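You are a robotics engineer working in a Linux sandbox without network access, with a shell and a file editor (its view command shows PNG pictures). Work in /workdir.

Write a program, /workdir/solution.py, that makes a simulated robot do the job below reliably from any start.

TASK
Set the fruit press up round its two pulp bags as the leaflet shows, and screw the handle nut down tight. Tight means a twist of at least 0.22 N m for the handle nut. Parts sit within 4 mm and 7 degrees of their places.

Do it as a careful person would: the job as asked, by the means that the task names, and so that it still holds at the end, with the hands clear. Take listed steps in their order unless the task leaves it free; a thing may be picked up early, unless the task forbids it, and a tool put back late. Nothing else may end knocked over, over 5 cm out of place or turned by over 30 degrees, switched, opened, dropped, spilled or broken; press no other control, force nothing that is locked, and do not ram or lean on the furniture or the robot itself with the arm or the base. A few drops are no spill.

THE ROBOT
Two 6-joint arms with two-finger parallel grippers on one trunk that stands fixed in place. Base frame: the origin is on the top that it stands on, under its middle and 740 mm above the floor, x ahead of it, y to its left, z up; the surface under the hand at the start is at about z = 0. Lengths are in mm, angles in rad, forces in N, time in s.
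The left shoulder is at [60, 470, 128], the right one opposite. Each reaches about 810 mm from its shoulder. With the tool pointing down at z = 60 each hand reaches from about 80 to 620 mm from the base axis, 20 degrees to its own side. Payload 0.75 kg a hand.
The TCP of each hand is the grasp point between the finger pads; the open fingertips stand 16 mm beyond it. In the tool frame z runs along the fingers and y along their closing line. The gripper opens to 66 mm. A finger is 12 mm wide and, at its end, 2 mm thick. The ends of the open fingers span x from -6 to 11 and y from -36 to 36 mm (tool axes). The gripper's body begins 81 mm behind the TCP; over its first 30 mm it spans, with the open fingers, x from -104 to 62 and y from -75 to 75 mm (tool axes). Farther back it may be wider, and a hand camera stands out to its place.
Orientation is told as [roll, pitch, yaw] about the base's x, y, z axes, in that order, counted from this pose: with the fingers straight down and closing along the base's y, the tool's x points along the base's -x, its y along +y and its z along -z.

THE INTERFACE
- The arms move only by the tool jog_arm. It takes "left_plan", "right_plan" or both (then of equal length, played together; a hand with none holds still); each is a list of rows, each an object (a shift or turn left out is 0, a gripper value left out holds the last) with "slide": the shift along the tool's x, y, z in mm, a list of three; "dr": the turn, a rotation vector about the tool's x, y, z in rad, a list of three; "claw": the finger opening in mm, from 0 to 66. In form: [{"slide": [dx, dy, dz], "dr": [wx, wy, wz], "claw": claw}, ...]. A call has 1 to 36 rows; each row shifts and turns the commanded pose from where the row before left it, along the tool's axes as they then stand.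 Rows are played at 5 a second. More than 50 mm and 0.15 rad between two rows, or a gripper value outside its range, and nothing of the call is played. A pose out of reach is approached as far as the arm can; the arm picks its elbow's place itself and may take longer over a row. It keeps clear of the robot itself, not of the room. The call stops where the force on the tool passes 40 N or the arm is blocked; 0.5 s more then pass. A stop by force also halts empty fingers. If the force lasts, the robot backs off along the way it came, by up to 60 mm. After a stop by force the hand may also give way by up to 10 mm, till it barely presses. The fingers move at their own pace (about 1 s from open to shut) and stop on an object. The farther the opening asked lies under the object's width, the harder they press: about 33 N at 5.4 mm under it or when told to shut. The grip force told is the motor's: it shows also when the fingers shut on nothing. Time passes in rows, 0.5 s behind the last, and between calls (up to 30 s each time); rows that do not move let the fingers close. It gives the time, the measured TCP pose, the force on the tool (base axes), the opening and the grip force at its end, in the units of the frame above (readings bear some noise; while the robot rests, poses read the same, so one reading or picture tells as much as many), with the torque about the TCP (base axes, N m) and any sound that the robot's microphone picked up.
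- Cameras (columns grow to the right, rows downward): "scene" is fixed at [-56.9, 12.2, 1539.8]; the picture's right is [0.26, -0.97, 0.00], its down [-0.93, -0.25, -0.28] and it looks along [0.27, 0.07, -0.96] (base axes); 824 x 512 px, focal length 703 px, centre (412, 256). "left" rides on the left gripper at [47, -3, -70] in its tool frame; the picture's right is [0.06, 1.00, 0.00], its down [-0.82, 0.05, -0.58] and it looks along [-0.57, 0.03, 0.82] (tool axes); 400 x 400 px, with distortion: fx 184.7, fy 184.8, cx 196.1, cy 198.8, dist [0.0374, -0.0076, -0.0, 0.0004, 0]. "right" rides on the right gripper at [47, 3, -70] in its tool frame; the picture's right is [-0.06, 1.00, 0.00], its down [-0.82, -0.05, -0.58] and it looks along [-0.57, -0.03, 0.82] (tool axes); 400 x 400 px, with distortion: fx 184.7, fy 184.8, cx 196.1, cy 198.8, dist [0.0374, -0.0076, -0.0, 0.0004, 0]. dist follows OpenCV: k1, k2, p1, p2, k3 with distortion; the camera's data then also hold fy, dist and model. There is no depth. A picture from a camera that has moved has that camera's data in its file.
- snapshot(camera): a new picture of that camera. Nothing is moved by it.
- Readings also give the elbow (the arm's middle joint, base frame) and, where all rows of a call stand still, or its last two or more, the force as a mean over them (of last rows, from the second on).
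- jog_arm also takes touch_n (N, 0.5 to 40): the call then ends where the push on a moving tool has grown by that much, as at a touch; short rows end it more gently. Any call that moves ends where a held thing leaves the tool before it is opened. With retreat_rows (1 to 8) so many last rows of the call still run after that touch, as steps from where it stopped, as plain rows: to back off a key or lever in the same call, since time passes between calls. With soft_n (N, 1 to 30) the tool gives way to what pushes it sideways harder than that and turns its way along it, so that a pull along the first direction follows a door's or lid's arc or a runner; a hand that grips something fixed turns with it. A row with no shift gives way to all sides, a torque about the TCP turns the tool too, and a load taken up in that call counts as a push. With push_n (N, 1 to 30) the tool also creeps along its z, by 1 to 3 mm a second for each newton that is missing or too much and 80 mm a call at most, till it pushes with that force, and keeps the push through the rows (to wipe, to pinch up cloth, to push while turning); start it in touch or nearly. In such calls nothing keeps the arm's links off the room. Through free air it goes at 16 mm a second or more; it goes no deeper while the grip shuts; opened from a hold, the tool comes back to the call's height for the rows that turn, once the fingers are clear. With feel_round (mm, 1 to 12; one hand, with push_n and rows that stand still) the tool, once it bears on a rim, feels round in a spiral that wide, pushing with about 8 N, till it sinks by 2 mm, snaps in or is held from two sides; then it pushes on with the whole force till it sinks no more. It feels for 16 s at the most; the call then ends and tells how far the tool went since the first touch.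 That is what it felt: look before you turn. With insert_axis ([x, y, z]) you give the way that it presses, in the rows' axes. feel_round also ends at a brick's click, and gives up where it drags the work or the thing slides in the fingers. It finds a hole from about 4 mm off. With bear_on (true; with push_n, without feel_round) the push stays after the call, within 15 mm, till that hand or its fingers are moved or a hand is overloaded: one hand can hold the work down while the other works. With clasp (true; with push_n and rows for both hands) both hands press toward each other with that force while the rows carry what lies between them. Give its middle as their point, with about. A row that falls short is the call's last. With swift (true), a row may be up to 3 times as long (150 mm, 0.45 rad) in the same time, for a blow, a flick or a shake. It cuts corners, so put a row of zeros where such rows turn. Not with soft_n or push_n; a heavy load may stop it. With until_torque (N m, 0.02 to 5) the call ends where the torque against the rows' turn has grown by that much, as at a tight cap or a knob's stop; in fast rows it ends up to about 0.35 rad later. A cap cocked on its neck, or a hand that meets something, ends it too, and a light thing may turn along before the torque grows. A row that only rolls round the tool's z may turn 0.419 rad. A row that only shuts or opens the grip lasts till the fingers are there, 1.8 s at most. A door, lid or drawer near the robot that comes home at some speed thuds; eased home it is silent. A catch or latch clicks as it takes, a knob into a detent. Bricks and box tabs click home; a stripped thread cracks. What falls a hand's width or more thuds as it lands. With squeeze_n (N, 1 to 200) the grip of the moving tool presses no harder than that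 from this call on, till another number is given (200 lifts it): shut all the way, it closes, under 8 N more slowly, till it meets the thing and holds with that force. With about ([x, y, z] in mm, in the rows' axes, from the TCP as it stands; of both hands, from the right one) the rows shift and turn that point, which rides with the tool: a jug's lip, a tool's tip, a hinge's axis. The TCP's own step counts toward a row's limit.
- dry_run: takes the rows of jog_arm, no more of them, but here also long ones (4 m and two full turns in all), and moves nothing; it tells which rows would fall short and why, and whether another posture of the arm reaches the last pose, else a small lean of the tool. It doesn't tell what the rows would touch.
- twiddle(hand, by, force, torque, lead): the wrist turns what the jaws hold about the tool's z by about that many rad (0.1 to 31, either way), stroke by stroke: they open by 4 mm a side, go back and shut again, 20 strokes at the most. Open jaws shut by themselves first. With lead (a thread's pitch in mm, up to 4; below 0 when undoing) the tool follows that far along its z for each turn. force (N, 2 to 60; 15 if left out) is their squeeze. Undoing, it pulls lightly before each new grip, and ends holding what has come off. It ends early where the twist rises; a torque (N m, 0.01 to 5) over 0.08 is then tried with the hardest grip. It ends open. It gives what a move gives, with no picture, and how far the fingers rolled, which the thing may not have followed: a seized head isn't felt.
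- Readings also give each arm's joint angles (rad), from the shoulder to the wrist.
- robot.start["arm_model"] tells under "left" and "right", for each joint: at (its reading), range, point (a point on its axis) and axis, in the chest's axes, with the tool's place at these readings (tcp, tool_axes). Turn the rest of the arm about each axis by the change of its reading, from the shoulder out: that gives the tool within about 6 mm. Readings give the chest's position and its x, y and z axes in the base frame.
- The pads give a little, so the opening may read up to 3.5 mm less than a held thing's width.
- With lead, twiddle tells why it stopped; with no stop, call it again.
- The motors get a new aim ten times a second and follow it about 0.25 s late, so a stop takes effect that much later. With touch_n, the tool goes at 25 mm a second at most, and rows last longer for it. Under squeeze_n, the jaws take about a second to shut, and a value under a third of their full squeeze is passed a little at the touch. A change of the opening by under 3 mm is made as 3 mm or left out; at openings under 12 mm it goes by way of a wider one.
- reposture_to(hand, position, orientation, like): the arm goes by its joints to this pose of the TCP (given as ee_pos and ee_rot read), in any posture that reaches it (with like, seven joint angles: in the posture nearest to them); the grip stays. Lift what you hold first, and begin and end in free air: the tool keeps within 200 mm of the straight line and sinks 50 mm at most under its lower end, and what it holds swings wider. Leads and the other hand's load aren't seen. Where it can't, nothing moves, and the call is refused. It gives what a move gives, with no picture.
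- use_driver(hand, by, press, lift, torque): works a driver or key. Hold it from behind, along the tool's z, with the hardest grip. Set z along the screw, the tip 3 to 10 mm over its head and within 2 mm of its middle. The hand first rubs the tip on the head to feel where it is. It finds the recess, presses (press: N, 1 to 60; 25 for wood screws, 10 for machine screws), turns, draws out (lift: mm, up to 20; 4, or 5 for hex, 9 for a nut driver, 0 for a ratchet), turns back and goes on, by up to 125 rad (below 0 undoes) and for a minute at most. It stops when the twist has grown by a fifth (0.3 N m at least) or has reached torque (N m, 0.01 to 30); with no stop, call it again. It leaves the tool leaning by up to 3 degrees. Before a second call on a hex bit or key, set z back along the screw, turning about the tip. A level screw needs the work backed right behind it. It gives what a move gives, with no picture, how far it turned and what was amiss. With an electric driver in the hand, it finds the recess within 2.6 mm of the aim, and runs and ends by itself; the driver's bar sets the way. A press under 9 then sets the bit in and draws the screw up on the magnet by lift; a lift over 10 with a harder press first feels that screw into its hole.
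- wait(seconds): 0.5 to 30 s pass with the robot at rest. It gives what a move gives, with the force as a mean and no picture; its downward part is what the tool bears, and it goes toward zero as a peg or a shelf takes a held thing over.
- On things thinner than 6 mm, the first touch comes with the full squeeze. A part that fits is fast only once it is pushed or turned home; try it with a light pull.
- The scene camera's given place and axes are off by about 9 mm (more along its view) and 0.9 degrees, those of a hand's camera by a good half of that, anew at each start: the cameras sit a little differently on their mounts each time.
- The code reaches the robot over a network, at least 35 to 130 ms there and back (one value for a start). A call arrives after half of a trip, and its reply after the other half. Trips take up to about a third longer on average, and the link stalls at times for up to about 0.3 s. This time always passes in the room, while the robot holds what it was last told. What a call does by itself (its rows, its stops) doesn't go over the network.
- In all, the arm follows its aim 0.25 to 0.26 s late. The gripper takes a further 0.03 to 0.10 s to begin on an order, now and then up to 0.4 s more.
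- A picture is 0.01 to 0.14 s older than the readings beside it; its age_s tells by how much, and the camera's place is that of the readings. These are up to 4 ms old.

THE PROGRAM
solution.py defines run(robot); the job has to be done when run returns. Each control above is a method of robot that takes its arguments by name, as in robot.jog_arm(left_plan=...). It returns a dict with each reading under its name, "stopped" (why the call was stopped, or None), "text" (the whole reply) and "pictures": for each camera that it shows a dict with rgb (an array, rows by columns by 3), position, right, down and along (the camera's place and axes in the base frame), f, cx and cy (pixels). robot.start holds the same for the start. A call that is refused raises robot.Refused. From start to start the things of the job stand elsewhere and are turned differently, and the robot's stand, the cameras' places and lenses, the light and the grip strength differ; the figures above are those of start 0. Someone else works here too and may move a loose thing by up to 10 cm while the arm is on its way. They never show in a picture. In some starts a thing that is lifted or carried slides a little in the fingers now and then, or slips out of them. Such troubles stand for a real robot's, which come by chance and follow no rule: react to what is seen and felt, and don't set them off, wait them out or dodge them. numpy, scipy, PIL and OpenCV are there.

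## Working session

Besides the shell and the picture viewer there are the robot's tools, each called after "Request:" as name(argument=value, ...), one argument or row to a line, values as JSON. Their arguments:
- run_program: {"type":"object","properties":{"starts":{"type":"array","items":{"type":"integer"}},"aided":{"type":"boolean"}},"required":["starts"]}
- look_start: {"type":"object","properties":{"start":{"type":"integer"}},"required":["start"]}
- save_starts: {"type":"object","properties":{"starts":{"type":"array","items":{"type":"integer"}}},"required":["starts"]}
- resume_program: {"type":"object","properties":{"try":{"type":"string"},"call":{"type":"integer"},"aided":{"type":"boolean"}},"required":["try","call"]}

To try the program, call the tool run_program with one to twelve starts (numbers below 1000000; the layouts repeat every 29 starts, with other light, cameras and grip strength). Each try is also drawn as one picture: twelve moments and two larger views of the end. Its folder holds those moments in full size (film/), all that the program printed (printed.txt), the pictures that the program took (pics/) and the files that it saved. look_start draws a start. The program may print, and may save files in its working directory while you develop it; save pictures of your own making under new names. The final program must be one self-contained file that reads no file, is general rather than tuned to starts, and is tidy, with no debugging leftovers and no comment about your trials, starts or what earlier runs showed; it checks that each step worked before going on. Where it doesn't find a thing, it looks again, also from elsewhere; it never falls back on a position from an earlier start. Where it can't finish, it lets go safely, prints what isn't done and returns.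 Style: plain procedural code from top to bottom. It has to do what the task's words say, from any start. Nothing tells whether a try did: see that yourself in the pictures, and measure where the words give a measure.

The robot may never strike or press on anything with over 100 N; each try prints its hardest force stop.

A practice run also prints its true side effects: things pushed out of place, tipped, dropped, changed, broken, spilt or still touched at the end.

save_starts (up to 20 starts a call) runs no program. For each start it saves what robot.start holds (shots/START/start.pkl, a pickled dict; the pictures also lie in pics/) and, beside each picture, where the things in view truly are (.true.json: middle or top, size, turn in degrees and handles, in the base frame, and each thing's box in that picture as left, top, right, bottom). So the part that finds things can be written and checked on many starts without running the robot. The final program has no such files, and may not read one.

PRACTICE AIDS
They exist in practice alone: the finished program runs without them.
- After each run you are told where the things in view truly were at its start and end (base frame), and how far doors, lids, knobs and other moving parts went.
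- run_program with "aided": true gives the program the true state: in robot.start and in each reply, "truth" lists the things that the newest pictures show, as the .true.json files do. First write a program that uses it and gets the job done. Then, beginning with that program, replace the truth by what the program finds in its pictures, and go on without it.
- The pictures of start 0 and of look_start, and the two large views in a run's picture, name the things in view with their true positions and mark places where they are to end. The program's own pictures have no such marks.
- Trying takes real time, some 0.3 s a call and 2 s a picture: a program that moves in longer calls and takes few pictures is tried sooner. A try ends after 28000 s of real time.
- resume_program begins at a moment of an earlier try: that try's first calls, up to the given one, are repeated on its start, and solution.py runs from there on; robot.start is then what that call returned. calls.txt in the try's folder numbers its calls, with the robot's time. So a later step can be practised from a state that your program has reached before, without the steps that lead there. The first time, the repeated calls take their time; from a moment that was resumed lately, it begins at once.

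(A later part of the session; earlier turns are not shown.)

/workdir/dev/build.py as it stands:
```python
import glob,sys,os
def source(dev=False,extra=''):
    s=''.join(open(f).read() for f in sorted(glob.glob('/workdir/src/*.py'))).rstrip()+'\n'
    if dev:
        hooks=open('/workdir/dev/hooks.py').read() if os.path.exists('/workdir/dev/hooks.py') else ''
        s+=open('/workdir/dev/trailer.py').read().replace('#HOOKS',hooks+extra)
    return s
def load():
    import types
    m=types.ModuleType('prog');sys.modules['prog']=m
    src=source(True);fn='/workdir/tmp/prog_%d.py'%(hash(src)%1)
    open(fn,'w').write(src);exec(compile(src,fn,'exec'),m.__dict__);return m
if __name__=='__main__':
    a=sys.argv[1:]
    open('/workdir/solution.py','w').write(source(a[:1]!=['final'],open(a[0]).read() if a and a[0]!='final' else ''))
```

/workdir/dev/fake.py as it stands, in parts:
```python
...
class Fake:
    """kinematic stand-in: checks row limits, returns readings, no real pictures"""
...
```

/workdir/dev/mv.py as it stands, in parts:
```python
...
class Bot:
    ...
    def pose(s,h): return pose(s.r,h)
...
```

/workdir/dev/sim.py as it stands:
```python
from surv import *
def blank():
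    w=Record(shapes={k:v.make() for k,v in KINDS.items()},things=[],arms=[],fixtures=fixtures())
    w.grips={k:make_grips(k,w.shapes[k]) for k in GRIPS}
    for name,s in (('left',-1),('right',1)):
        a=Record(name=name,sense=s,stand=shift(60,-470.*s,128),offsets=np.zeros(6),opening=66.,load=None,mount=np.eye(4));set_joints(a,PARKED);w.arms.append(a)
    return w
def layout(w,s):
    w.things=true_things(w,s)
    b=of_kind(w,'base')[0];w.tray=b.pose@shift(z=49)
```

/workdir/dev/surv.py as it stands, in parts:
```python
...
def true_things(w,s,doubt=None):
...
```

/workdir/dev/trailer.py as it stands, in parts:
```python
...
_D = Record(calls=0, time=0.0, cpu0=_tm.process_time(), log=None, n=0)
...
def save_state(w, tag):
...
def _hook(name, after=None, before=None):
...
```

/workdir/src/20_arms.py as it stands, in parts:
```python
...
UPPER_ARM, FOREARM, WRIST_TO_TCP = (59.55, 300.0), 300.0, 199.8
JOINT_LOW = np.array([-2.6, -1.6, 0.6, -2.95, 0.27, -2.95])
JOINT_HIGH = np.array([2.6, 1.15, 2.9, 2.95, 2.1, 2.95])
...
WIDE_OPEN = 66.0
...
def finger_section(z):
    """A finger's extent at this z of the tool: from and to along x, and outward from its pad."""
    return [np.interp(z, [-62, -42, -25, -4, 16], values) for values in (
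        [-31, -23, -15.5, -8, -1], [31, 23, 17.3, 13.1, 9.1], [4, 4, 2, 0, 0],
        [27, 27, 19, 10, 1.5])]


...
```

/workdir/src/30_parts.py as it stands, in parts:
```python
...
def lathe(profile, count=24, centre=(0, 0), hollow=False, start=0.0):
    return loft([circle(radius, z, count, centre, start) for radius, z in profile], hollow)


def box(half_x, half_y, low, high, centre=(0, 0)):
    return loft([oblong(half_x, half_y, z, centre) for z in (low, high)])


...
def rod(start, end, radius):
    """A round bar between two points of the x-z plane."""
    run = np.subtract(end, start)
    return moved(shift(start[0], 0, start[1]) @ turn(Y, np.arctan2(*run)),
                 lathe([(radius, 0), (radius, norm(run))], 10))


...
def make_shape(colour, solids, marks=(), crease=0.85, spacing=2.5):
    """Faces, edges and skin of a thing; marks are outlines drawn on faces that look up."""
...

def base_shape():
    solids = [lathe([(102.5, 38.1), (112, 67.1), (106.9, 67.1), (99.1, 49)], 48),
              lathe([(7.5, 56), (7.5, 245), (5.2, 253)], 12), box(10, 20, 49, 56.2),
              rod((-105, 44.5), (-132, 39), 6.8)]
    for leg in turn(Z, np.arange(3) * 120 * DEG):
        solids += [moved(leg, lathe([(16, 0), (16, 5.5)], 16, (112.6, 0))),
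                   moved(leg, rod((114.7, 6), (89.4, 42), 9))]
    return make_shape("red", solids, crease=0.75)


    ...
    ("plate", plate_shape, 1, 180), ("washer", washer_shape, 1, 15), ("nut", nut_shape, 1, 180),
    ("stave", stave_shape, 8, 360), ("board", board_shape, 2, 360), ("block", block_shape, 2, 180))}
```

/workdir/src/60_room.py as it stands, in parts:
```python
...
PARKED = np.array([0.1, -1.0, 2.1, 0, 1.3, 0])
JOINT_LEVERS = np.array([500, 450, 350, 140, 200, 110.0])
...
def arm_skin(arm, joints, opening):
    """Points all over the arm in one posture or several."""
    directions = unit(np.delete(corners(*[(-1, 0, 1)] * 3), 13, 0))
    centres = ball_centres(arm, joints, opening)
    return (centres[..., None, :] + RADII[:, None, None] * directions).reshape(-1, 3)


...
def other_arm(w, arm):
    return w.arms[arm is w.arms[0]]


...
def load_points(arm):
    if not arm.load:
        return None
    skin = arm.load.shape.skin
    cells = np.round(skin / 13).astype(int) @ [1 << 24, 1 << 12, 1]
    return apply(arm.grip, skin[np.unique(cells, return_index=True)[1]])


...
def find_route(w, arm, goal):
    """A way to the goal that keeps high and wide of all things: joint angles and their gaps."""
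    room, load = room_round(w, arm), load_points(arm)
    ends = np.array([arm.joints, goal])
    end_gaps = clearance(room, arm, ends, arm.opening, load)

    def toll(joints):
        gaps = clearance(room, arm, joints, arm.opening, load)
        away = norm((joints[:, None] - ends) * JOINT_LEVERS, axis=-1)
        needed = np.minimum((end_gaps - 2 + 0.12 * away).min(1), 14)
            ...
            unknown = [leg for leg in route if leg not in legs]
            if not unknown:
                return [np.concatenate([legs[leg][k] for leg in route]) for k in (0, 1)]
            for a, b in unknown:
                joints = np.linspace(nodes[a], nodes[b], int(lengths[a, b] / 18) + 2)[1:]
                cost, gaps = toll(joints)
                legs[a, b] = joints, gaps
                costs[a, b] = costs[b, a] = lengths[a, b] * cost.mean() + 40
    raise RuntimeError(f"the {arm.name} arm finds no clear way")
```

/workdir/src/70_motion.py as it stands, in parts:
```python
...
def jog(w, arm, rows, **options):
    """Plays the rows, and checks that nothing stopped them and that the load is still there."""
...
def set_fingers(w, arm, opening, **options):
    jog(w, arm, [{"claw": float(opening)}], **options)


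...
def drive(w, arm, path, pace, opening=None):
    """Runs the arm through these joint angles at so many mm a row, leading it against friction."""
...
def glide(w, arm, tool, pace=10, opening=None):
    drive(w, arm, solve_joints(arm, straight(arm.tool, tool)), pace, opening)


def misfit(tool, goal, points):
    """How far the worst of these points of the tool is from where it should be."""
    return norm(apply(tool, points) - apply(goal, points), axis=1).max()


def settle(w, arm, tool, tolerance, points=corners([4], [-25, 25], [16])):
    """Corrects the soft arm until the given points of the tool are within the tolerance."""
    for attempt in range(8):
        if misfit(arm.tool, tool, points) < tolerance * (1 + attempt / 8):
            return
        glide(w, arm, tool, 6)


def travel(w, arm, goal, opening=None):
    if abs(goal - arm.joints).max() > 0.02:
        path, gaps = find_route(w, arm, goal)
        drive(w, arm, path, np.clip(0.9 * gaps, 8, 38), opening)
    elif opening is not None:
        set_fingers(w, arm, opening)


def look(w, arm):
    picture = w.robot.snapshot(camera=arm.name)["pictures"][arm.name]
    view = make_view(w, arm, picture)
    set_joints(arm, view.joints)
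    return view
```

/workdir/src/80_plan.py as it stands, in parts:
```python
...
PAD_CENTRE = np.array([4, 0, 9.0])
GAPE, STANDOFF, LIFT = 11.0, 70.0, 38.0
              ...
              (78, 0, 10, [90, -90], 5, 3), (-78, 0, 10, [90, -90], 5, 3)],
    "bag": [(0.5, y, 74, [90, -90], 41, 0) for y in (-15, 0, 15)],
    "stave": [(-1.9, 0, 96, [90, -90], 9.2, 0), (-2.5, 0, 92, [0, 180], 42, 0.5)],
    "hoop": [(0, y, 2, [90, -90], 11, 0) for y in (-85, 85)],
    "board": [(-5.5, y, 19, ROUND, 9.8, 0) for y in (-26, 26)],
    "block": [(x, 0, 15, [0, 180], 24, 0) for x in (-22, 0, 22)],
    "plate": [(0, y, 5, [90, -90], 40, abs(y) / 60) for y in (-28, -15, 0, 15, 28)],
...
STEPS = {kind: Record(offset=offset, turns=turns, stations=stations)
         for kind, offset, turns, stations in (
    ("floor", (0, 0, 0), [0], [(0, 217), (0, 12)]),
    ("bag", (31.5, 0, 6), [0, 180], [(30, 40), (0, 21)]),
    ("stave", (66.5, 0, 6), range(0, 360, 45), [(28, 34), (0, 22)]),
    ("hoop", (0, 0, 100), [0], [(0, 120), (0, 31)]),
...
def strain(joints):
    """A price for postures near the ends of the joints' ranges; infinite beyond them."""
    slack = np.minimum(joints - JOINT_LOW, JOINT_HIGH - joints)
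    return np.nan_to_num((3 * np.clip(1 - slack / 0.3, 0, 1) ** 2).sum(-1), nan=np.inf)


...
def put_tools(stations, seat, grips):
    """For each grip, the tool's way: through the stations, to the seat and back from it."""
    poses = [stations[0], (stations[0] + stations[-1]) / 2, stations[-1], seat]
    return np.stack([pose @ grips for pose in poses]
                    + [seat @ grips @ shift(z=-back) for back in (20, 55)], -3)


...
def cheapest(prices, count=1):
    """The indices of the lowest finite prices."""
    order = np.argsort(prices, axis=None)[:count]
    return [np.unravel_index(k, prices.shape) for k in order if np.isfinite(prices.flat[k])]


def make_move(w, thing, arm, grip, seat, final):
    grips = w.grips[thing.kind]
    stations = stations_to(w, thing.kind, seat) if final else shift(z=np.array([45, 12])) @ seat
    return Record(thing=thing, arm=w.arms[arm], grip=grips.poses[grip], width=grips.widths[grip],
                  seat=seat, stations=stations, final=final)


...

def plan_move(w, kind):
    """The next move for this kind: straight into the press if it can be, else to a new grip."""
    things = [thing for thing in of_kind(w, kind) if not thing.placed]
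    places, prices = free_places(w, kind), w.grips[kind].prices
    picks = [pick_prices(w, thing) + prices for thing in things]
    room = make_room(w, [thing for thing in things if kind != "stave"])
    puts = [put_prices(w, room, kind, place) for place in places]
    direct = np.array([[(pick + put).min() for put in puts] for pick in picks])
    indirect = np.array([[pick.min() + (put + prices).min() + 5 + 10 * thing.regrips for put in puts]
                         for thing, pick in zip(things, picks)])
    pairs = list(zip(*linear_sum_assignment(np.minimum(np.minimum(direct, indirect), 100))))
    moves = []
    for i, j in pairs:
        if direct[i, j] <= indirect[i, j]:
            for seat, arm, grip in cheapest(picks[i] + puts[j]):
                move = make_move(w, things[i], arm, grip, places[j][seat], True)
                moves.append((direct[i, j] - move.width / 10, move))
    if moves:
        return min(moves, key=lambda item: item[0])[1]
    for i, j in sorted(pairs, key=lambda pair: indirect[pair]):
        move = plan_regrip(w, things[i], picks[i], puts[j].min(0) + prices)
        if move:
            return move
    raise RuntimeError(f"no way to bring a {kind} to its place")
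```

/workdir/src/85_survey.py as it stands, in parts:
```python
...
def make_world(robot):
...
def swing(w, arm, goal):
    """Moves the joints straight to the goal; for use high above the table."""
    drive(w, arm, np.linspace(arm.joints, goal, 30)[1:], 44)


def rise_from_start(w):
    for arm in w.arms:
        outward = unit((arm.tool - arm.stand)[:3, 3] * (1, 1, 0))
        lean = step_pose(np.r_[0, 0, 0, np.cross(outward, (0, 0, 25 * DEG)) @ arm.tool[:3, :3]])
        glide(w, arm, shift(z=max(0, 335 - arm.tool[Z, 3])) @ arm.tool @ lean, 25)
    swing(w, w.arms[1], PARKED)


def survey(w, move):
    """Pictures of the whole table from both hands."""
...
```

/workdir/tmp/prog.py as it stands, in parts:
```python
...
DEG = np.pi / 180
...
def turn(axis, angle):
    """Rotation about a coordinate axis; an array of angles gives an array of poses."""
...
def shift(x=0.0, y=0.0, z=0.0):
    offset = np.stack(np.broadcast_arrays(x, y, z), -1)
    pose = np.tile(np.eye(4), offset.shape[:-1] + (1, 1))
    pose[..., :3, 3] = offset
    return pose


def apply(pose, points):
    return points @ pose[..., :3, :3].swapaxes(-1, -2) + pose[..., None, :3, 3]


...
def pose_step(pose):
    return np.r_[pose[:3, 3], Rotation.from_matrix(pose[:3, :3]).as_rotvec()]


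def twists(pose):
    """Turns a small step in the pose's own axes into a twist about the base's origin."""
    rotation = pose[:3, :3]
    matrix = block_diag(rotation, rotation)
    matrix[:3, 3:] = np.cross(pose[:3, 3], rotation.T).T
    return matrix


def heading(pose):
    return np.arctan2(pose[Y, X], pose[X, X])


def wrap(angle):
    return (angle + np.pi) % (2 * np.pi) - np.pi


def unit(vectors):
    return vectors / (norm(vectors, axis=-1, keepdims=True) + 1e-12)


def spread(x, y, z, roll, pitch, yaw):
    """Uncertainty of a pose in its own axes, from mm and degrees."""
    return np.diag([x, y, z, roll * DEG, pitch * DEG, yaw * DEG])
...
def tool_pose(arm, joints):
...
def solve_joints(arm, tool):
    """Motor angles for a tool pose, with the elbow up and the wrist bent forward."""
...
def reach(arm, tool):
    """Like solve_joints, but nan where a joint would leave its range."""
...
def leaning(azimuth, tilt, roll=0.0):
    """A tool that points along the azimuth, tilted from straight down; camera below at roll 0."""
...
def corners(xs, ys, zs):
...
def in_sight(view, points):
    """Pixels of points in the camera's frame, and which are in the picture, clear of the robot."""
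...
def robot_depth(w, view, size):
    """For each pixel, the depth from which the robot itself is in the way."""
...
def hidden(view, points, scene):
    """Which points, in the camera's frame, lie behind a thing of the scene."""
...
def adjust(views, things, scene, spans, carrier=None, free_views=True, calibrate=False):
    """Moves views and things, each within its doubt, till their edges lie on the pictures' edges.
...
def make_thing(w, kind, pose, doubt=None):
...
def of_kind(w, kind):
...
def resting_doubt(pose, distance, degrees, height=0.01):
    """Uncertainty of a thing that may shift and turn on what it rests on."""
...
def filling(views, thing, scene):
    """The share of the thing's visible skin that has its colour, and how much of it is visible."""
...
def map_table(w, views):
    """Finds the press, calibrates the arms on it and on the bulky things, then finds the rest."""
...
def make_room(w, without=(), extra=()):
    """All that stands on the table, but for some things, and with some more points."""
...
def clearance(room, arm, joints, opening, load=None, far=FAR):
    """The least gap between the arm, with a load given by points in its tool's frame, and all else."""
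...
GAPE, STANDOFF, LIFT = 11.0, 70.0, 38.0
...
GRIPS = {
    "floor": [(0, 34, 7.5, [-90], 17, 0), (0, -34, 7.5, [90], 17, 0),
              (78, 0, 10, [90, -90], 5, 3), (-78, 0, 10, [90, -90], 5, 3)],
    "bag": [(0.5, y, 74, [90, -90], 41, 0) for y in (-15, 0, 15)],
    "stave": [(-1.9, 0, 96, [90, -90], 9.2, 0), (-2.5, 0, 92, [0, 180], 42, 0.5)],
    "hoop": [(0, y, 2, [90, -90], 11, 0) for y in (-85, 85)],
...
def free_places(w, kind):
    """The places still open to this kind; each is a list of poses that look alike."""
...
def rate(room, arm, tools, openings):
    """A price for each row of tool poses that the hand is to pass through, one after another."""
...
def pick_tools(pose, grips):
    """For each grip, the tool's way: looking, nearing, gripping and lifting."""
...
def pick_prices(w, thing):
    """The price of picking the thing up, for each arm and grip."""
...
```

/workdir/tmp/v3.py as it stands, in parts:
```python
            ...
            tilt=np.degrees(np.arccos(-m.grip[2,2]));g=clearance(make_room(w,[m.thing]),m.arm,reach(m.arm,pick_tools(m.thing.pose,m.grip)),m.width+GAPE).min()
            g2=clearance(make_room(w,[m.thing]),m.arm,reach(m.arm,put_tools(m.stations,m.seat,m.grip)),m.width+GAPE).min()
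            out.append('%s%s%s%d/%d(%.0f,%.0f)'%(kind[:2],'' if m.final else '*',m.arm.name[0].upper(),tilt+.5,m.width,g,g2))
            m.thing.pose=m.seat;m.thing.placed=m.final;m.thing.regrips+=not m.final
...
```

```bash
cd /workdir && cat >> dev/sim.py <<'E'
    w.things.append(make_thing(w,'leaflet',shift(600,b.pose[1,3]-272)))
E
python - <<'E'
import sys;sys.path.insert(0,'/workdir/dev')
from sim import *
for s in (2,9,21,17,7,5):
    old=pickle.load(open(f'tmp/det{s}.pkl','rb'))[0]
    print([(t.kind,t.pose[:2,3],round(np.degrees(heading(t.pose)))) for t in old.things if t.kind in('leaflet','base','rack','plate','nut','washer')])
w=blank()
for s in range(29):
    layout(w,s)
    for x in w.things:
        if x.kind not in GRIPS: continue
        if np.isfinite(pick_prices(w,x)).any(): continue
        g=w.grips[x.kind];res=[]
        for room in (make_room(w,[x]),make_room(w,[t for t in w.things if t.kind in GRIPS])):
            for phi in range(0,91,5):
                p=min(rate(room,a,pick_tools(x.pose@turn(Z,sg*phi*DEG),g.poses),g.widths+GAPE).min() for a in w.arms for sg in (1,-1))
                if np.isfinite(p): break
            res.append((phi,round(float(p),1)))
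        print(s,x.kind,x.pose[:2,3],round(np.degrees(heading(x.pose))),res,[(round(norm((x.pose-a.stand)[:2,3])),round(np.degrees(np.arctan2(*(x.pose-a.stand)[1::-1,3])))) for a in w.arms])
E
```

```text
[('base', array([383.35,  58.46]), -3), ('rack', array([466.38, 356.25]), 0), ('leaflet', array([ 567.37, -215.86]), -2), ('plate', array([147.05, 134.28]), 66), ('washer', array([ 267.38, -304.29]), -5), ('nut', array([ 170.08, -268.46]), 115)]
[('base', array([406.87,  97.9 ]), 0), ('rack', array([508.41, 408.79]), 1), ('leaflet', array([ 618.55, -168.99]), 0), ('plate', array([302.9 , -90.94]), 9), ('washer', array([ 567.75, -272.43]), 6), ('nut', array([ 194.02, -228.1 ]), 115)]
[('base', array([ 391.39, -119.47]), -1), ('rack', array([509.95, 195.57]), -1), ('leaflet', array([ 602.33, -393.03]), -3), ('plate', array([ 186.67, -248.28]), 29), ('washer', array([ 179.47, -457.39]), -7), ('nut', array([ 271.23, -459.91]), 89)]
[('base', array([328.58, -11.61]), 0), ('rack', array([462.9 , 300.59]), 0), ('leaflet', array([ 565.15, -283.63]), 0), ('plate', array([ 211.58, -203.62]), 25), ('washer', array([ 476.1 , -496.25]), 4), ('nut', array([ 127.07, -249.95]), 100)]
[('base', array([411.23,  95.45]), 6), ('rack', array([505.04, 404.29]), 0), ('leaflet', array([ 598.13, -141.94]), -6), ('plate', array([131.13,  78.68]), 80), ('washer', array([ 326.  , -368.73]), -3), ('nut', array([ 203.91, -285.31]), 142)]
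[('base', array([405.39, 104.8 ]), 2), ('rack', array([518.29, 396.08]), 0), ('leaflet', array([ 622.33, -197.76]), 0), ('plate', array([132.69,  60.74]), 128), ('washer', array([ 294.26, -283.32]), -2), ('nut', array([ 516.46, -145.97]), 3)]
0 bag [ 560.3  -164.27] 21 [(5, 1.5), (5, 1.5)] [(808, -52), (586, 31)]
1 stave [667. 120.] 11 [(5, 3.6), (0, 3.1)] [(701, -30), (846, 44)]
1 block [632.  35.] -7 [(35, 4.3), (35, 4.3)] [(719, -37), (763, 41)]
6 stave [693.   7.] 138 [(90, inf), (10, 11.0)] [(784, -36), (793, 37)]
8 stave [750. 209.] 146 [(85, 7.0), (0, 1.3)] [(738, -21), (968, 45)]
8 stave [656. 123.] -173 [(5, 1.9), (0, 4.8)] [(690, -30), (841, 45)]
9 bag [638.46 112.52] -44 [(40, 3.3), (40, 3.3)] [(680, -32), (821, 45)]
9 bag [ 520.36 -157.39] 31 [(5, 0.4), (5, 0.4)] [(778, -54), (556, 34)]
14 stave [649.  71.] -127 [(5, 3.2), (0, 0.3)] [(711, -34), (800, 43)]
14 block [552. -81.] 92 [(15, 3.0), (0, 0.2)] [(739, -48), (627, 38)]
19 stave [703. 212.] -43 [(5, 7.3), (0, 0.0)] [(693, -22), (937, 47)]
21 stave [685.  83.] -117 [(30, 8.1), (5, 2.2)] [(735, -32), (835, 42)]
21 stave [768. 226.] 72 [(15, 5.1), (10, 1.7)] [(749, -19), (993, 45)]
21 bag [607.26 -80.09] 7 [(20, 2.1), (15, 2.5)] [(776, -45), (672, 35)]
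24 stave [661. 200.] -32 [(15, 6.0), (0, 0.0)] [(659, -24), (900, 48)]
25 stave [644. 118.] -36 [(5, 2.6), (0, 0.2)] [(682, -31), (829, 45)]
25 stave [653.  36.] -162 [(30, 3.7), (0, 2.4)] [(735, -36), (780, 40)]
26 bag [680.33 136.67] 26 [(15, 2.1), (0, 0.0)] [(704, -28), (868, 44)]
27 stave [689. 194.] 101 [(5, 4.4), (0, 0.0)] [(687, -24), (915, 47)]
27 block [582.  47.] 80 [(5, 7.3), (5, 4.5)] [(672, -39), (735, 45)]
```

```bash
cd /workdir && python - <<'E'
p='src/20_arms.py';s=open(p).read()
s=s.replace("JOINT_LOW = np.array([-2.6, -1.6, 0.6,","JOINT_LOW = np.array([-2.6, -1.6, 0.42,")
open(p,'w').write(s)
p='src/80_plan.py';s=open(p).read()
s=s.replace('''    "bag": [(0.5, y, 74, [90, -90], 41, 0) for y in (-15, 0, 15)],
    "stave": [(-1.9, 0, 96, [90, -90], 9.2, 0), (-2.5, 0, 92, [0, 180], 42, 0.5)],
''','''    "bag": [(0.2 - y * y / 400, y, 73, [90, -90], 41 - y * y / 200, abs(y) / 20)
            for y in (-19, 0, 19)],
    "stave": [(-1.9, 0, 96, [90, -90], 9.2, 0), (-2.5, 0, 92, [0, 180], 42, 0.5),
              (-2.1, -12, 96, [90], 9, 3), (-2.1, 12, 96, [-90], 9, 3)],
''')
s=s.replace('''    return Record(thing=thing, arm=w.arms[arm], grip=grips.poses[grip], width=grips.widths[grip],
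                  seat=seat, stations=stations, final=final)
''','''    return Record(thing=thing, arm=w.arms[arm], grip=grips.poses[grip], width=grips.widths[grip],
                  opening=grips.widths[grip] + GAPE, seat=seat, stations=stations, final=final)
''')
s=s.replace('''def plan_move(w, kind):''','''def plan_turn(w, thing):
    """A grip at a slant, whose closing turns a thing that no hand can take as it stands."""
    room, grips, skin = make_room(w, [thing]), w.grips[thing.kind], thing.shape.skin[::2]
    pivots = shift(*apply(grips.poses, PAD_CENTRE)[:, 0].T)
    best, move = np.inf, None
    for slant in (8, -8, 16, -16, 24, -24, 32, -32, 42, -42):
        tools = pivots @ turn(Z, slant * DEG) @ inv(pivots) @ grips.poses
        x, y, z = np.moveaxis(apply(inv(tools), skin), -1, 0)
        low, high = finger_section(z)[:2]
        between = (z < 16) & (x > low) & (x < high)
        left, right = y.min(1, where=between, initial=99), y.max(1, where=between, initial=-99)
        tools = tools @ shift(y=(left + right) / 2)
        turned = thing.pose @ tools @ inv(grips.poses)
        crowded = room.query(apply(turned, skin[::8]), distance_upper_bound=9)[0].min(1) < 5
        barred = np.where(crowded | (abs(right - left) > WIDE_OPEN - 7), np.inf, abs(slant) / 6)
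        openings = np.minimum(abs(right - left) + GAPE, WIDE_OPEN)
        prices = barred + grips.prices + [rate(room, arm, pick_tools(thing.pose, tools), openings)
                                          for arm in w.arms]
        for arm, grip in cheapest(prices):
            if prices[arm, grip] < best:
                best, move = prices[arm, grip], make_move(w, thing, arm, grip, turned[grip], False)
                move.grip, move.opening, move.stations = tools[grip], openings[grip], None
    return move


def plan_move(w, kind):''')
s=s.replace('''    raise RuntimeError(f"no way''','''    for thing in sorted(things, key=lambda thing: thing.regrips):
        move = plan_turn(w, thing)
        if move:
            return move
    raise RuntimeError(f"no way''')
open(p,'w').write(s)
p='tmp/v3.py';s=open(p).read()
s=s.replace("g2=clearance(","g2=0 if m.stations is None else clearance(").replace("'' if m.final else '*'","'' if m.final else '*' if m.stations is not None else 'TURN%d'%np.degrees(wrap(heading(m.seat)-heading(m.thing.pose)))")
open(p,'w').write(s)
E
(python tmp/v3.py `seq 0 14` > tmp/o1.txt &  python tmp/v3.py `seq 15 28` > tmp/o2.txt; wait); cat tmp/o1.txt tmp/o2.txt | grep -o '^[0-9]* [0-9]*\|FAIL [a-z]*\|LOOP\|\*\|[a-z]*TURN[^ ]*' | tr '\n' ' '; cat tmp/o1.txt tmp/o2.txt | tr ' ' '\n' | grep ',[012])\|([012],' | sed 's/[0-9]*\/[0-9]*//' | sort | uniq -c | sort -rn | head -20
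```

```text
0 4 * * * 1 5 * * * * FAIL block 2 5 * * * 3 3 * 4 3 * * 5 5 * * * * * 6 4 * * * 7 5 * * * * 8 4 * * * * 9 5 * baTURN-41L40/39(9,0) * * 10 3 * * 11 3 * 12 4 * * * 13 3 * 14 5 * * * * 15 3 * 16 3 * 17 5 * * 18 4 * * * 19 5 * * * * * 20 3 * 21 5 baTURN-16R50/41(8,0) * * * stTURN8L60/9(15,0) * 22 3 * blTURN-15L40/24(4,0) 23 5 * * * * * 24 4 * * * 25 4 * * * 26 5 baTURN15L40/39(4,0) * * stTURN-8L30/9(6,0) * * 27 5 * * * * blTURN-15R50/24(9,0) 28 4 * * *       2 baR(60,2)
      1 stTURN8L(15,0)
      1 stTURN-8L(6,0)
      1 stL(2,7)
      1 blTURN-15R(9,0)
      1 blTURN-15L(4,0)
      1 baTURN15L(4,0)
      1 baTURN-41L(9,0)
      1 baTURN-16R(8,0)
      1 baR(52,2)
      1 baR(41,2)
      1 baR(36,2)
      1 baR(29,1)
      1 baR(24,2)
      1 baR(11,2)
```

```bash
cd /workdir && sed -i 's/"block": \[(x, 0, 15, \[0, 180\], 24, 0) for x in (-22, 0, 22)\],/"block": [(x, 0, 15, [0, 180], 24, 0) for x in (-22, 0, 22)]\n             + [(-28, 0, 22, [0], 24, 4), (28, 0, 22, [180], 24, 4)],/; s/32, -32, 42, -42/32, -32, 40, -40, 48, -48/' src/80_plan.py && python tmp/v3.py 1 9
```

```text
0.3790557384490967 {'floor': 54, 'bag': 108, 'stave': 108, 'hoop': 44, 'board': 361, 'block': 144, 'plate': 172, 'washer': 216, 'nut': 88} 116 13652
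1 4 flL40/17(10,5) baR30/39(60,5) baR50/39(36,2) stL20/42(60,14) stL30/9(60,6) stL30/9(50,6) stL30/9(60,6) stL60/9(16,6) st*L10/42(52,60) stL30/9(60,6) st*L30/42(49,60) stR30/9(47,6) st*L70/9(30,30) stL40/9(59,3) hoL20/11(5,8) bo*R0/9(21,20) boL10/9(21,10) blL20/24(18,9) FAIL block
9 4 flL40/17(10,5) ba*R40/39(16,29) baL30/39(26,5) baTURN-47L40/39(21,0) ba*L40/41(8,39) baL30/39(38,5) stL20/42(31,14) stL10/42(43,9) stL30/9(31,11) stL30/9(18,6) stL30/9(17,6) stL30/9(17,6) stL30/9(21,6) st*L0/9(40,60) stR40/9(40,3) hoL10/11(4,8) boR30/9(22,8) boR40/9(17,4) blL30/24(18,8) blR60/24(5,7) plL20/40(8,11) waR50/41(5,3) nuR50/35(17,20)
```

```bash
cd /workdir && cat > tmp/v7.py <<'E'
import sys;sys.path.insert(0,'dev')
from sim import *
w=blank();layout(w,1)
for kind in ('floor','bag','stave','hoop','board'):
    for x in of_kind(w,kind): x.pose=free_places(w,kind)[0][0];x.placed=True
x=max(of_kind(w,'block'),key=lambda t:t.pose[0,3]);g=w.grips['block'];room=make_room(w,[x])
for sl in range(-60,61,6):
    T=pick_tools(x.pose@turn(Z,sl*DEG),g.poses)
    for a in w.arms:
        q=reach(a,T);ok=np.flatnonzero(np.isfinite(q).all((1,2)))
        if len(ok):
            c=np.array([clearance(room,a,q[i],50.) for i in ok]);i=c.min(1).argmax();print(sl,a.name,len(ok),c[i],np.degrees(np.arccos(-T[ok[i],2,2,2])).round(),g.poses[ok[i],:3,3])
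E
python tmp/v7.py
```

```text
-60 left 32 [27.47 24.37 12.53 24.99] 40.0 [-30.72   0.    40.04]
-54 left 35 [14.04 12.6  11.04 13.78] 40.0 [-30.72   0.    40.04]
-48 left 37 [-0.26 -0.34  2.74  2.71] 40.0 [-36.85  -0.    34.9 ]
-42 left 29 [-9.54  5.39 -8.29  0.97] 50.0 [17.68  0.   32.18]
-36 left 15 [-17.08   5.39  -7.62   0.22] 50.0 [17.68  0.   32.18]
-30 left 5 [-21.12  -1.73  -6.05  -0.88] 50.0 [17.68  0.   32.18]
-24 left 19 [-22.84  -8.71  -7.6    7.6 ] 40.0 [-2.72  0.   33.04]
-18 left 30 [-19.28 -15.83 -17.25   3.65] 40.0 [-2.72  0.   33.04]
-12 left 37 [-24.28 -23.1  -23.74 -11.46] 40.0 [-30.72   0.    40.04]
-6 left 35 [-24.47 -23.14 -26.38 -11.07] 40.0 [-30.72   0.    40.04]
0 left 32 [-35.25 -22.63 -30.83 -13.41] 40.0 [-24.72   0.    33.04]
6 left 21 [-30.38 -38.97 -25.75 -25.36] 40.0 [-36.85  -0.    34.9 ]
12 left 12 [-24.97 -36.46 -37.85 -34.97] 50.0 [-32.32   0.    39.18]
18 right 2 [-34.13 -40.5  -38.59 -38.87] 70.0 [-35.09   0.    35.93]
24 right 12 [-27.76 -38.42 -36.95 -38.99] 60.0 [-37.79  -0.    30.87]
30 right 16 [-23.89 -22.15 -17.39 -13.39] 50.0 [-26.32   0.    32.18]
36 right 21 [-22.69 -20.55 -16.14 -17.81] 50.0 [-37.47  -0.    33.05]
42 right 10 [-20.13 -17.52  -9.85  -9.7 ] 50.0 [-32.32   0.    39.18]
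48 right 2 [-4.91 -4.88 -5.44 -1.35] 50.0 [-32.32   0.    39.18]
54 right 8 [11.58  1.27 -4.27  1.5 ] 50.0 [-32.32   0.    39.18]
60 right 13 [27.3  -1.4  -6.45 -1.36] 50.0 [-32.32   0.    39.18]
```

```bash
cd /workdir && cat >> src/80_plan.py <<'E'


def holder_postures(move):
    """The postures that the working arm passes through as it picks the thing up and puts it down."""
    tools = pick_tools(move.thing.pose, move.grip)
    if move.stations is not None:
        tools = np.vstack([tools, put_tools(move.stations, move.seat, move.grip)])
    return solve_joints(move.arm, tools)


def cameras_on(arm, target, distances, tilts):
    """Postures from which the arm's camera has the target in its picture, above the fingers."""
    azimuth, tilt, roll, distance = np.array([(a * DEG, t * DEG, r * DEG, d) for a in range(0, 360, 20)
                                              for t in tilts for r in (0, 90, 180, 270)
                                              for d in distances]).T
    joints = reach(arm, shift(*target) @ leaning(azimuth, tilt, roll)
                   @ shift(*(np.outer((0.26, 0, -0.97), distance) - arm.mount[:3, 3:])))
    return joints[strain(joints) < 2.5]


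def visible_share(w, arms, points, scene):
    """How many of the points the first arm's camera would see, with the arms standing so."""
    view = Record(arm=arms[0], lens=arms[0].lens,
                  pose=tool_pose(arms[0], arms[0].joints) @ arms[0].mount)
    view.near = robot_depth(Record(arms=arms), view, (400, 400))
    points = apply(inv(view.pose), points)
    return (in_sight(view, points)[1] & ~hidden(view, points, scene)).mean()


def posed(arm, joints, opening):
    return Record(**{**vars(arm), "joints": joints, "opening": opening})


def plan_watch(w, move):
    """A posture from which the free hand's camera sees the thing arrive, from another side."""
    arm, skin = other_arm(w, move.arm), move.thing.shape.skin
    skin = skin[::len(skin) // 60]
    postures = holder_postures(move)
    holder = posed(move.arm, postures[-4], move.width)
    room = make_room(w, extra=[arm_skin(holder, postures, move.opening), *apply(move.stations, skin)])
    points = apply(move.stations[[0, -1, -1]], skin).reshape(-1, 3)
    target = points.mean(0)
    joints = np.vstack([arm.joints, cameras_on(arm, target, (170, 220, 280, 350), (25, 42, 58, 72))])
    rays = target - (tool_pose(arm, joints) @ arm.mount)[:, :3, 3]
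    own_ray = target - (tool_pose(holder, holder.joints) @ holder.mount)[:3, 3]
    gaps = clearance(room, arm, joints, WIDE_OPEN, far=45)
    prices = (strain(joints) + norm(rays, axis=1) / 90 + 2.5 * (unit(rays) @ unit(own_ray)) ** 2
              + np.where(gaps > 20, (45 - gaps) / 20, np.inf)
              + np.sqrt(norm((joints - arm.joints) * JOINT_LEVERS, axis=1) / 700))
    scene = [thing for thing in w.things if thing is not move.thing]
    best, choice = np.inf, None
    for (k,) in cheapest(prices, 60):
        if prices[k] < best:
            share = visible_share(w, [posed(arm, joints[k], WIDE_OPEN), holder], points, scene)
            if prices[k] + 7 * (1 - share) < best:
                best, choice = prices[k] + 7 * (1 - share), joints[k]
    return choice
E
cat > src/90_handle.py <<'E'


# ---------------------------------------------------------------- picking and placing

IN_HAND_DOUBT = spread(2.5, 1, 2.5, 1.5, 3, 1.5)
FIXED_DOUBT = spread(0.15, 0.15, 0.15, 0.05, 0.05, 0.1)
SEATED_DOUBT = spread(0.4, 0.4, 0.3, 0.3, 0.3, 0.4)


def make_way(w, move):
    """Parks the free arm if it stands where the working one has to go."""
    other = other_arm(w, move.arm)
    swept = cKDTree(arm_skin(move.arm, holder_postures(move), move.opening))
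    if clearance(swept, other, other.joints, other.opening) < 19:
        travel(w, other, PARKED)


def go_to(w, arm, tool, opening=None):
    """Brings the tool to a pose, parking the other arm first if there is no way past it."""
    goal = solve_joints(arm, tool)
    if not route_exists(w, arm, goal):
        travel(w, other_arm(w, arm), PARKED)
    travel(w, arm, goal, opening)


def locate(w, arm, thing):
    """Finds the thing afresh in a picture from the hand that is about to take it."""
    view = look(w, arm)
    thing.doubt = resting_doubt(thing.pose, 4, 5, 0.7)
    for spans in ((8, 5), (3, 2)):
        adjust([view], [thing], w.things, spans, free_views=False)
    thing.merit = thing.support * filling([view], thing, w.things)[0]
    if thing.merit < 0.2:
        raise RuntimeError(f"a {thing.kind} is no longer where it was")


def take_hold(w, move):
    """Looks at the thing from close by, goes in and shuts the fingers on it."""
    arm, thing = move.arm, move.thing
    locate(w, arm, thing)
    tool = thing.pose @ move.grip
    glide(w, arm, tool @ shift(z=-min(32, 12 + move.width)), 14)
    glide(w, arm, tool, 7)
    settle(w, arm, tool, 1.2)
    set_fingers(w, arm, 0, squeeze_n=SQUEEZE.get(thing.kind, 200))


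def let_go(w, arm, opening):
    if arm.load:
        arm.load.held, arm.load = False, None
    set_fingers(w, arm, opening)
    glide(w, arm, arm.tool @ shift(z=-55), 9)


def pick(w, move):
    arm, thing = move.arm, move.thing
    take_hold(w, move)
    if not move.width - 6 < arm.opening < move.width + 3:
        let_go(w, arm, move.opening)
        raise RuntimeError(f"the grip on a {thing.kind} missed")
    thing.held, arm.load, arm.grip, arm.held_width = True, thing, inv(move.grip), arm.opening
    glide(w, arm, shift(z=LIFT) @ arm.tool, 8)


def press_parts(w):
    """The base and all that is in the press, as fixed marks for the cameras."""
    marks = [thing for thing in w.things if thing.kind == "base" or thing.placed]
    for thing in marks:
        thing.doubt = FIXED_DOUBT if thing.kind == "base" else SEATED_DOUBT
    return marks + [make_thing(w, "spindle", marks[0].pose, FIXED_DOUBT)]


def fit_to_press(w, views, thing, span, carrier=None):
    """Fits the thing in views that are themselves fitted to the press."""
    marks = press_parts(w)
    poses = [mark.pose for mark in marks]
    for spans in ((span, 0.6 * span), (2.5, 2)):
        adjust(views, [thing] + marks, w.things, spans, carrier)
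        for mark, pose in zip(marks, poses):
            mark.pose = pose


def measure_load(w, arm, watcher, span):
    """Measures how the load sits in the fingers, against the press."""
    views = [look(w, camera) for camera in (arm, watcher) if camera]
    thing, axes = arm.load, inv(arm.grip) @ shift(*PAD_CENTRE)
    thing.doubt = twists(axes) @ IN_HAND_DOUBT
    fit_to_press(w, views, thing, span, views[0])
    arm.grip = inv(arm.tool) @ thing.pose


def foot_points(arm):
    shape = arm.load.shape
    return apply(arm.grip, corners(*np.c_[shape.low, shape.high][:2] * 0.8, [0]))


def bring_over(w, move, station, watcher):
    """Holds the load at the station, as the cameras see it."""
    arm = move.arm
    for attempt in range(3):
        settle(w, arm, station @ inv(arm.grip), 1.5, foot_points(arm))
        before = arm.grip
        measure_load(w, arm, watcher, 5)
        if misfit(arm.tool, station @ inv(arm.grip), foot_points(arm)) < 3:
            break
    settle(w, arm, station @ inv(arm.grip), 0.9, foot_points(arm))


def height_over(thing, seat):
    return (inv(seat) @ thing.pose)[Z, 3]


def jiggle(w, arm):
    """Shakes the load a little sideways and about its upright, to let it drop into its place."""
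    pose, phase = arm.load.pose, np.linspace(0, 1, 34)[1:]
    swell = np.sin(np.pi * phase) ** 0.7
    poses = (shift(*(5 * swell * [np.cos(8 * np.pi * phase), np.sin(8 * np.pi * phase)])) @ pose
             @ turn(Z, 2.5 * DEG * swell * np.sin(5 * np.pi * phase)))
    drive(w, arm, solve_joints(arm, poses @ inv(arm.grip)), 5)


def lower(w, arm, seat):
    """Lowers the load to its seat in short steps; tells whether it got there."""
    owed, jiggles = 0.0, 0
    while height_over(arm.load, seat) > 0.3:
        height = height_over(arm.load, seat)
        if owed > 4 and height < 2.5:
            break
        if owed > 6:
            if jiggles == 2:
                return False
            jiggles, step = jiggles + 1, 0
            jiggle(w, arm)
        else:
            step = min(height + 1.5, 9, 9 - owed)
            glide(w, arm, shift(z=-step) @ arm.tool, 3)
        owed = max(0, owed + step - height + height_over(arm.load, seat))
    return True


def put(w, move, watcher):
    arm = move.arm
    go_to(w, arm, move.stations[0] @ inv(arm.grip))
    measure_load(w, arm, watcher, 10)
    settle(w, arm, move.stations[0] @ inv(arm.grip), 2 if move.final else 6, foot_points(arm))
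    for attempt in range(4):
        glide(w, arm, move.stations[-1] @ inv(arm.grip), 6)
        bring_over(w, move, move.stations[-1], watcher)
        if lower(w, arm, move.seat):
            return let_go(w, arm, move.opening)
    raise RuntimeError(f"a {move.thing.kind} does not go down into its place")


def check_seat(w, move):
    """Looks whether the thing sits in its place, and marks it as placed if so."""
    thing = move.thing
    thing.doubt = spread(1.5, 1.5, 1.5, 2, 2, 2)
    fit_to_press(w, [look(w, arm) for arm in w.arms], thing, 6)
    error = pose_step(inv(move.seat) @ thing.pose)
    thing.placed = thing.support > 0.3 and norm(error[:3]) < 3.5 and norm(error[3:]) < 6 * DEG
    if not thing.placed:
        raise RuntimeError(f"a {thing.kind} does not sit right")


def carry_out(w, move):
    arm, thing, watcher = move.arm, move.thing, None
    make_way(w, move)
    go_to(w, arm, thing.pose @ move.grip @ shift(z=-STANDOFF), move.opening)
    if move.stations is None:
        take_hold(w, move)
        let_go(w, arm, move.opening)
        thing.pose = move.seat
        return
    vantage = plan_watch(w, move) if move.final else None
    if vantage is not None:
        watcher = other_arm(w, arm)
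        travel(w, watcher, vantage, WIDE_OPEN)
    pick(w, move)
    put(w, move, watcher)
    if move.final:
        check_seat(w, move)
    else:
        thing.regrips += 1
E
python - <<'E'
p='/workdir/src/90_handle.py';s=open(p).read()
s=s.replace('''    goal = solve_joints(arm, tool)
    if not route_exists(w, arm, goal):
        travel(w, other_arm(w, arm), PARKED)
    travel(w, arm, goal, opening)
''','''    travel(w, arm, solve_joints(arm, tool), opening)
''').replace("IN_HAND_DOUBT =",'SQUEEZE = {"bag": 15}\nIN_HAND_DOUBT =').replace("        before = arm.grip\n","")
s=s.replace('''def go_to(w, arm, tool, opening=None):
    """Brings the tool to a pose, parking the other arm first if there is no way past it."""
    travel(w, arm, solve_joints(arm, tool), opening)


''','')
s=s.replace("go_to(w, arm, move.stations[0] @ inv(arm.grip))","travel(w, arm, solve_joints(arm, move.stations[0] @ inv(arm.grip)))")
s=s.replace("go_to(w, arm, thing.pose @ move.grip @ shift(z=-STANDOFF), move.opening)","travel(w, arm, holder_postures(move)[0], move.opening)")
open(p,'w').write(s)
p='/workdir/src/60_room.py';s=open(p).read()
s=s.replace('''    raise RuntimeError(f"the {arm.name} arm finds no clear way")''','''    return None''')
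s=s.replace('"""A way to the goal that keeps high and wide of all things: joint angles and their gaps."""','"""A way to the goal that keeps high and wide of all things, as joint angles and gaps, or None."""')
open(p,'w').write(s)
p='/workdir/src/70_motion.py';s=open(p).read()
s=s.replace('''    if abs(goal - arm.joints).max() > 0.02:
        path, gaps = find_route(w, arm, goal)
        drive(w, arm, path, np.clip(0.9 * gaps, 8, 38), opening)
    elif opening is not None:
        set_fingers(w, arm, opening)
''','''    """Takes the arm to the goal by a clear way, parking the other arm if it bars all ways."""
    route = find_route(w, arm, goal)
    if route is None and goal is not PARKED:
        travel(w, other_arm(w, arm), PARKED)
        route = find_route(w, arm, goal)
    if route is None:
        raise RuntimeError(f"the {arm.name} arm finds no clear way")
    drive(w, arm, route[0], np.clip(0.9 * route[1], 8, 38), opening)
''')
open(p,'w').write(s)
p='/workdir/src/30_parts.py';s=open(p).read()
s=s.replace('''def base_shape():
    solids = [lathe([(102.5, 38.1), (112, 67.1), (106.9, 67.1), (99.1, 49)], 48),
              lathe([(7.5, 56), (7.5, 245), (5.2, 253)], 12), box(10, 20, 49, 56.2),
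              rod((-105, 44.5), (-132, 39), 6.8)]''','''SPINDLE = [(7.5, 56), (7.5, 245), (5.2, 253)]


def spindle_shape():
    return make_shape("grey", [lathe(SPINDLE, 12)], crease=0.75)


def base_shape():
    solids = [lathe([(102.5, 38.1), (112, 67.1), (106.9, 67.1), (99.1, 49)], 48),
              lathe(SPINDLE, 12), box(10, 20, 49, 56.2), rod((-105, 44.5), (-132, 39), 6.8)]''')
s=s.replace('''("block", block_shape, 2, 180))}''','''("block", block_shape, 2, 180),
    ("spindle", spindle_shape, 0, 15))}''')
open(p,'w').write(s)
E
cat > src/99_run.py <<'E'


def assemble(w):
    for kind in STEPS:
        while any(not thing.placed for thing in of_kind(w, kind)):
            carry_out(w, plan_move(w, kind))


def run(robot):
    w = make_world(robot)
    rise_from_start(w)
    map_table(w, survey(w, swing))
    w.tray = w.things[0].pose @ shift(z=49)
    assemble(w)
E
cat > dev/hooks.py <<'E'
_T = Record(f=None)


def tr(*a):
    if _T.f is None:
        _T.f = open("trace.txt", "w") if _D.log else _sys.stdout
    print(f"[{_D.calls} {_D.time:.0f}]", *a, file=_T.f, flush=True)


def _d(a, b):
    s = pose_step(inv(a) @ b)
    return "(%.1f %.1f %.1f | %.1f %.1f %.1f)" % (*s[:3], *(s[3:] / DEG))


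def _plan0(w, kind):
    _D.n += 1
    save_state(w, "%02d_%s_c%d" % (_D.n, kind, _D.calls))


def _plan1(m, w, kind):
    tr("==== MOVE", _D.n, m.thing.kind, m.arm.name, "final" if m.final else "turn" if m.stations is None else "regrip",
       "tilt %.0f w %.0f" % (np.arccos(-m.grip[2, 2]) / DEG, m.width), "from", m.thing.pose[:2, 3].round(), "to", m.seat[:2, 3].round(),
       "cpu %.0f" % (_tm.process_time() - _D.cpu0))


_hook("plan_move", _plan1, _plan0)
_hook("locate", lambda r, w, a, t: tr("locate", _d(_T.p, t.pose), "sup %.2f merit %.2f n %d" % (t.support, t.merit, t.points_seen)),
      lambda w, a, t: setattr(_T, "p", t.pose))
_hook("fit_to_press", lambda r, w, v, t, s, c=None: tr("fit" if c else "CHECK", _d(_T.p, t.pose), "sup %.2f n %d" % (t.support, t.points_seen),
      "views", *["%.2f/%d" % (x.support, x.points_seen) + _d(tool_pose(x.arm, x.joints) @ x.arm.mount, x.pose) for x in v]),
      lambda w, v, t, s, c=None: setattr(_T, "p", t.pose))
_hook("check_seat", lambda r, w, m: tr("seated", _d(m.seat, m.thing.pose)))
_hook("settle", lambda r, w, a, tool, *p: tr("settle %d calls" % (_D.calls - _T.c), "%.1f" % misfit(a.tool, tool, p[1] if len(p) > 1 else np.array([[4, 0, 16.]]))),
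      lambda *a: setattr(_T, "c", _D.calls))
_hook("glide", lambda r, w, a, tool, *p: tr("   glide %.0f" % norm((_T.g - tool)[:3, 3]), "err", ((a.tool @ inv(tool) @ _T.f0(a, tool)) - _T.f0(a, tool))[:3, 3].round(1), "F", a.force),
      lambda w, a, *p: setattr(_T, "g", a.tool))
_T.f0 = lambda a, tool: tool @ a.grip if a.load else tool
_hook("set_fingers", lambda r, w, a, o, **k: tr("fingers", o, "->", a.opening))
_hook("travel", lambda r, w, a, g, *o: tr("travel", a.name, "err %.1f" % norm((a.tool - tool_pose(a, g))[:3, 3])))
_hook("find_route", lambda r, *a: tr("   route", None if r is None else "%d pts mingap %.0f" % (len(r[1]), r[1].min())))
_hook("lower", lambda r, w, a, seat: tr("lower", r, _d(seat, a.load.pose)))
_hook("jiggle", lambda r, w, a: tr("jiggle z", a.load.pose[2, 3].round(1)))
E
cat > tmp/v8.py <<'E'
import sys;sys.path.insert(0,'dev')
from fake import *
import io
prog.locate=lambda w,a,t:None
prog.fit_to_press=lambda w,v,t,*a:setattr(t,'support',1)
prog.tr=lambda *a:out.append(' '.join(map(str,a)))
for s in map(int,sys.argv[1:]):
    out=[];f=Fake(s);w=make_world(f);rise_from_start(w);swing(w,w.arms[0],PARKED)
    try: w.things=[make_thing(w,x.kind,x.pose) for x in pickle.load(open(f'tmp/det{s}.pkl','rb'))[0].things]
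    except FileNotFoundError: w.things=true_things(w,s);w.things.append(make_thing(w,'leaflet',shift(600,w.things[0].pose[1,3]-272)))
    w.tray=w.things[0].pose@shift(z=49)
    def sf(w,arm,o,**k): jog(w,arm,[{'claw':o or cur[0].width}])
    prog.set_fingers=sf;cur=[0];co=prog.carry_out;t=time.time()
    for kind in STEPS:
        while any(not x.placed for x in of_kind(w,kind)):
            cur[0]=m=plan_move(w,kind);carry_out(w,m)
    g=[int(o.split()[-1]) for o in out if 'mingap' in o]
    print(s,'cpu',round(time.time()-t),'sim',round(f.t),'calls',f.n,'pics',f.pics,'noroute',sum('route None' in o for o in out),'travels',len(g),sorted(g)[:10])
open('tmp/o1.txt','w').write('\n'.join(out))
E
python tmp/v8.py 2 9 21 && python dev/build.py
```

```text
Traceback (most recent call last):
  File "/workdir/tmp/v8.py", line 16, in <module>
    cur[0]=m=plan_move(w,kind);carry_out(w,m)
                               ~~~~~~~~~^^^^^
  File "/workdir/tmp/prog_0.py", line 1637, in carry_out
    check_seat(w, move)
    ~~~~~~~~~~^^^^^^^^^
  File "/workdir/tmp/prog_0.py", line 1720, in g
    r = f(*a, **k)
  File "/workdir/tmp/prog_0.py", line 1618, in check_seat
    raise RuntimeError(f"a {thing.kind} does not sit right")
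RuntimeError: a bag does not sit right
```

```bash
cd /workdir && sed -i 's/^prog.tr=/prog.FRICTION_LAG=np.zeros(6);prog.tr=/' tmp/v8.py && python tmp/v8.py 2 9 21 && python dev/build.py; wc -l src/*
```

```text
2 cpu 20 sim 741 calls 318 pics 122 noroute 0 travels 72 [10, 12, 12, 13, 15, 16, 17, 17, 17, 17]
   81 src/10_geometry.py
   92 src/20_arms.py
  189 src/30_parts.py
  287 src/40_vision.py
  197 src/50_search.py
  167 src/60_room.py
  111 src/70_motion.py
  287 src/80_plan.py
   53 src/85_survey.py
  175 src/90_handle.py
   14 src/99_run.py
 1653 totalTraceback (most recent call last):
  File "/workdir/tmp/v8.py", line 16, in <module>
    cur[0]=m=plan_move(w,kind);carry_out(w,m)
                               ~~~~~~~~~^^^^^
  File "/workdir/tmp/prog_0.py", line 1635, in carry_out
    put(w, move, watcher)
    ~~~^^^^^^^^^^^^^^^^^^
  File "/workdir/tmp/prog_0.py", line 1599, in put
    travel(w, arm, solve_joints(arm, move.stations[0] @ inv(arm.grip)))
    ~~~~~~^^^^^^^^^^^^^^^^^^^^^^^^^^^^^^^^^^^^^^^^^^^^^^^^^^^^^^^^^^^^^
  File "/workdir/tmp/prog_0.py", line 1720, in g
    r = f(*a, **k)
  File "/workdir/tmp/prog_0.py", line 1116, in travel
    raise RuntimeError(f"the {arm.name} arm finds no clear way")
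RuntimeError: the left arm finds no clear way
```

```bash
cd /workdir && sed -i 's/cur\[0\]=m=plan_move(w,kind);carry_out(w,m)/cur[0]=m=plan_move(w,kind)\n            try: carry_out(w,m)\n            except RuntimeError as e: print(s,e,[o for o in out if "MOVE" in o][-1]);a=m.arm;goal=solve_joints(a,m.stations[0]@inv(a.grip));print(a.joints,goal,clearance(room_round(w,a),a,np.array([a.joints,goal]),a.opening,load_points(a)),clearance(room_round(w,a),a,np.array([a.joints,goal]),a.opening));raise SystemExit/' tmp/v8.py && python tmp/v8.py 9; python tmp/v8.py 21 17 7 5
```

```text
9 the left arm finds no clear way ==== MOVE 3 bag left final tilt 30 w 39 from [155. 175.] to [375.  98.] cpu 2
[ 1.45  0.27  1.66 -0.23  1.69 -0.44] [0.71 0.08 1.71 0.46 1.04 2.09] [36.   20.54] [37.58 25.47]
21 cpu 25 sim 716 calls 329 pics 122 noroute 2 travels 75 [6, 10, 12, 12, 12, 14, 16, 17, 17, 17]
17 cpu 21 sim 670 calls 292 pics 118 noroute 1 travels 65 [10, 12, 12, 12, 17, 17, 17, 17, 17, 17]
7 the left arm finds no clear way ==== MOVE 63 board left final tilt 20 w 10 from [155. -50.] to [441.  99.] cpu 61
[ 1.25  0.49  1.44  0.36  1.11 -1.34] [ 0.59  0.59  0.72  0.35  1.75 -1.32] [36.   16.58] [58.06 31.87]
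```

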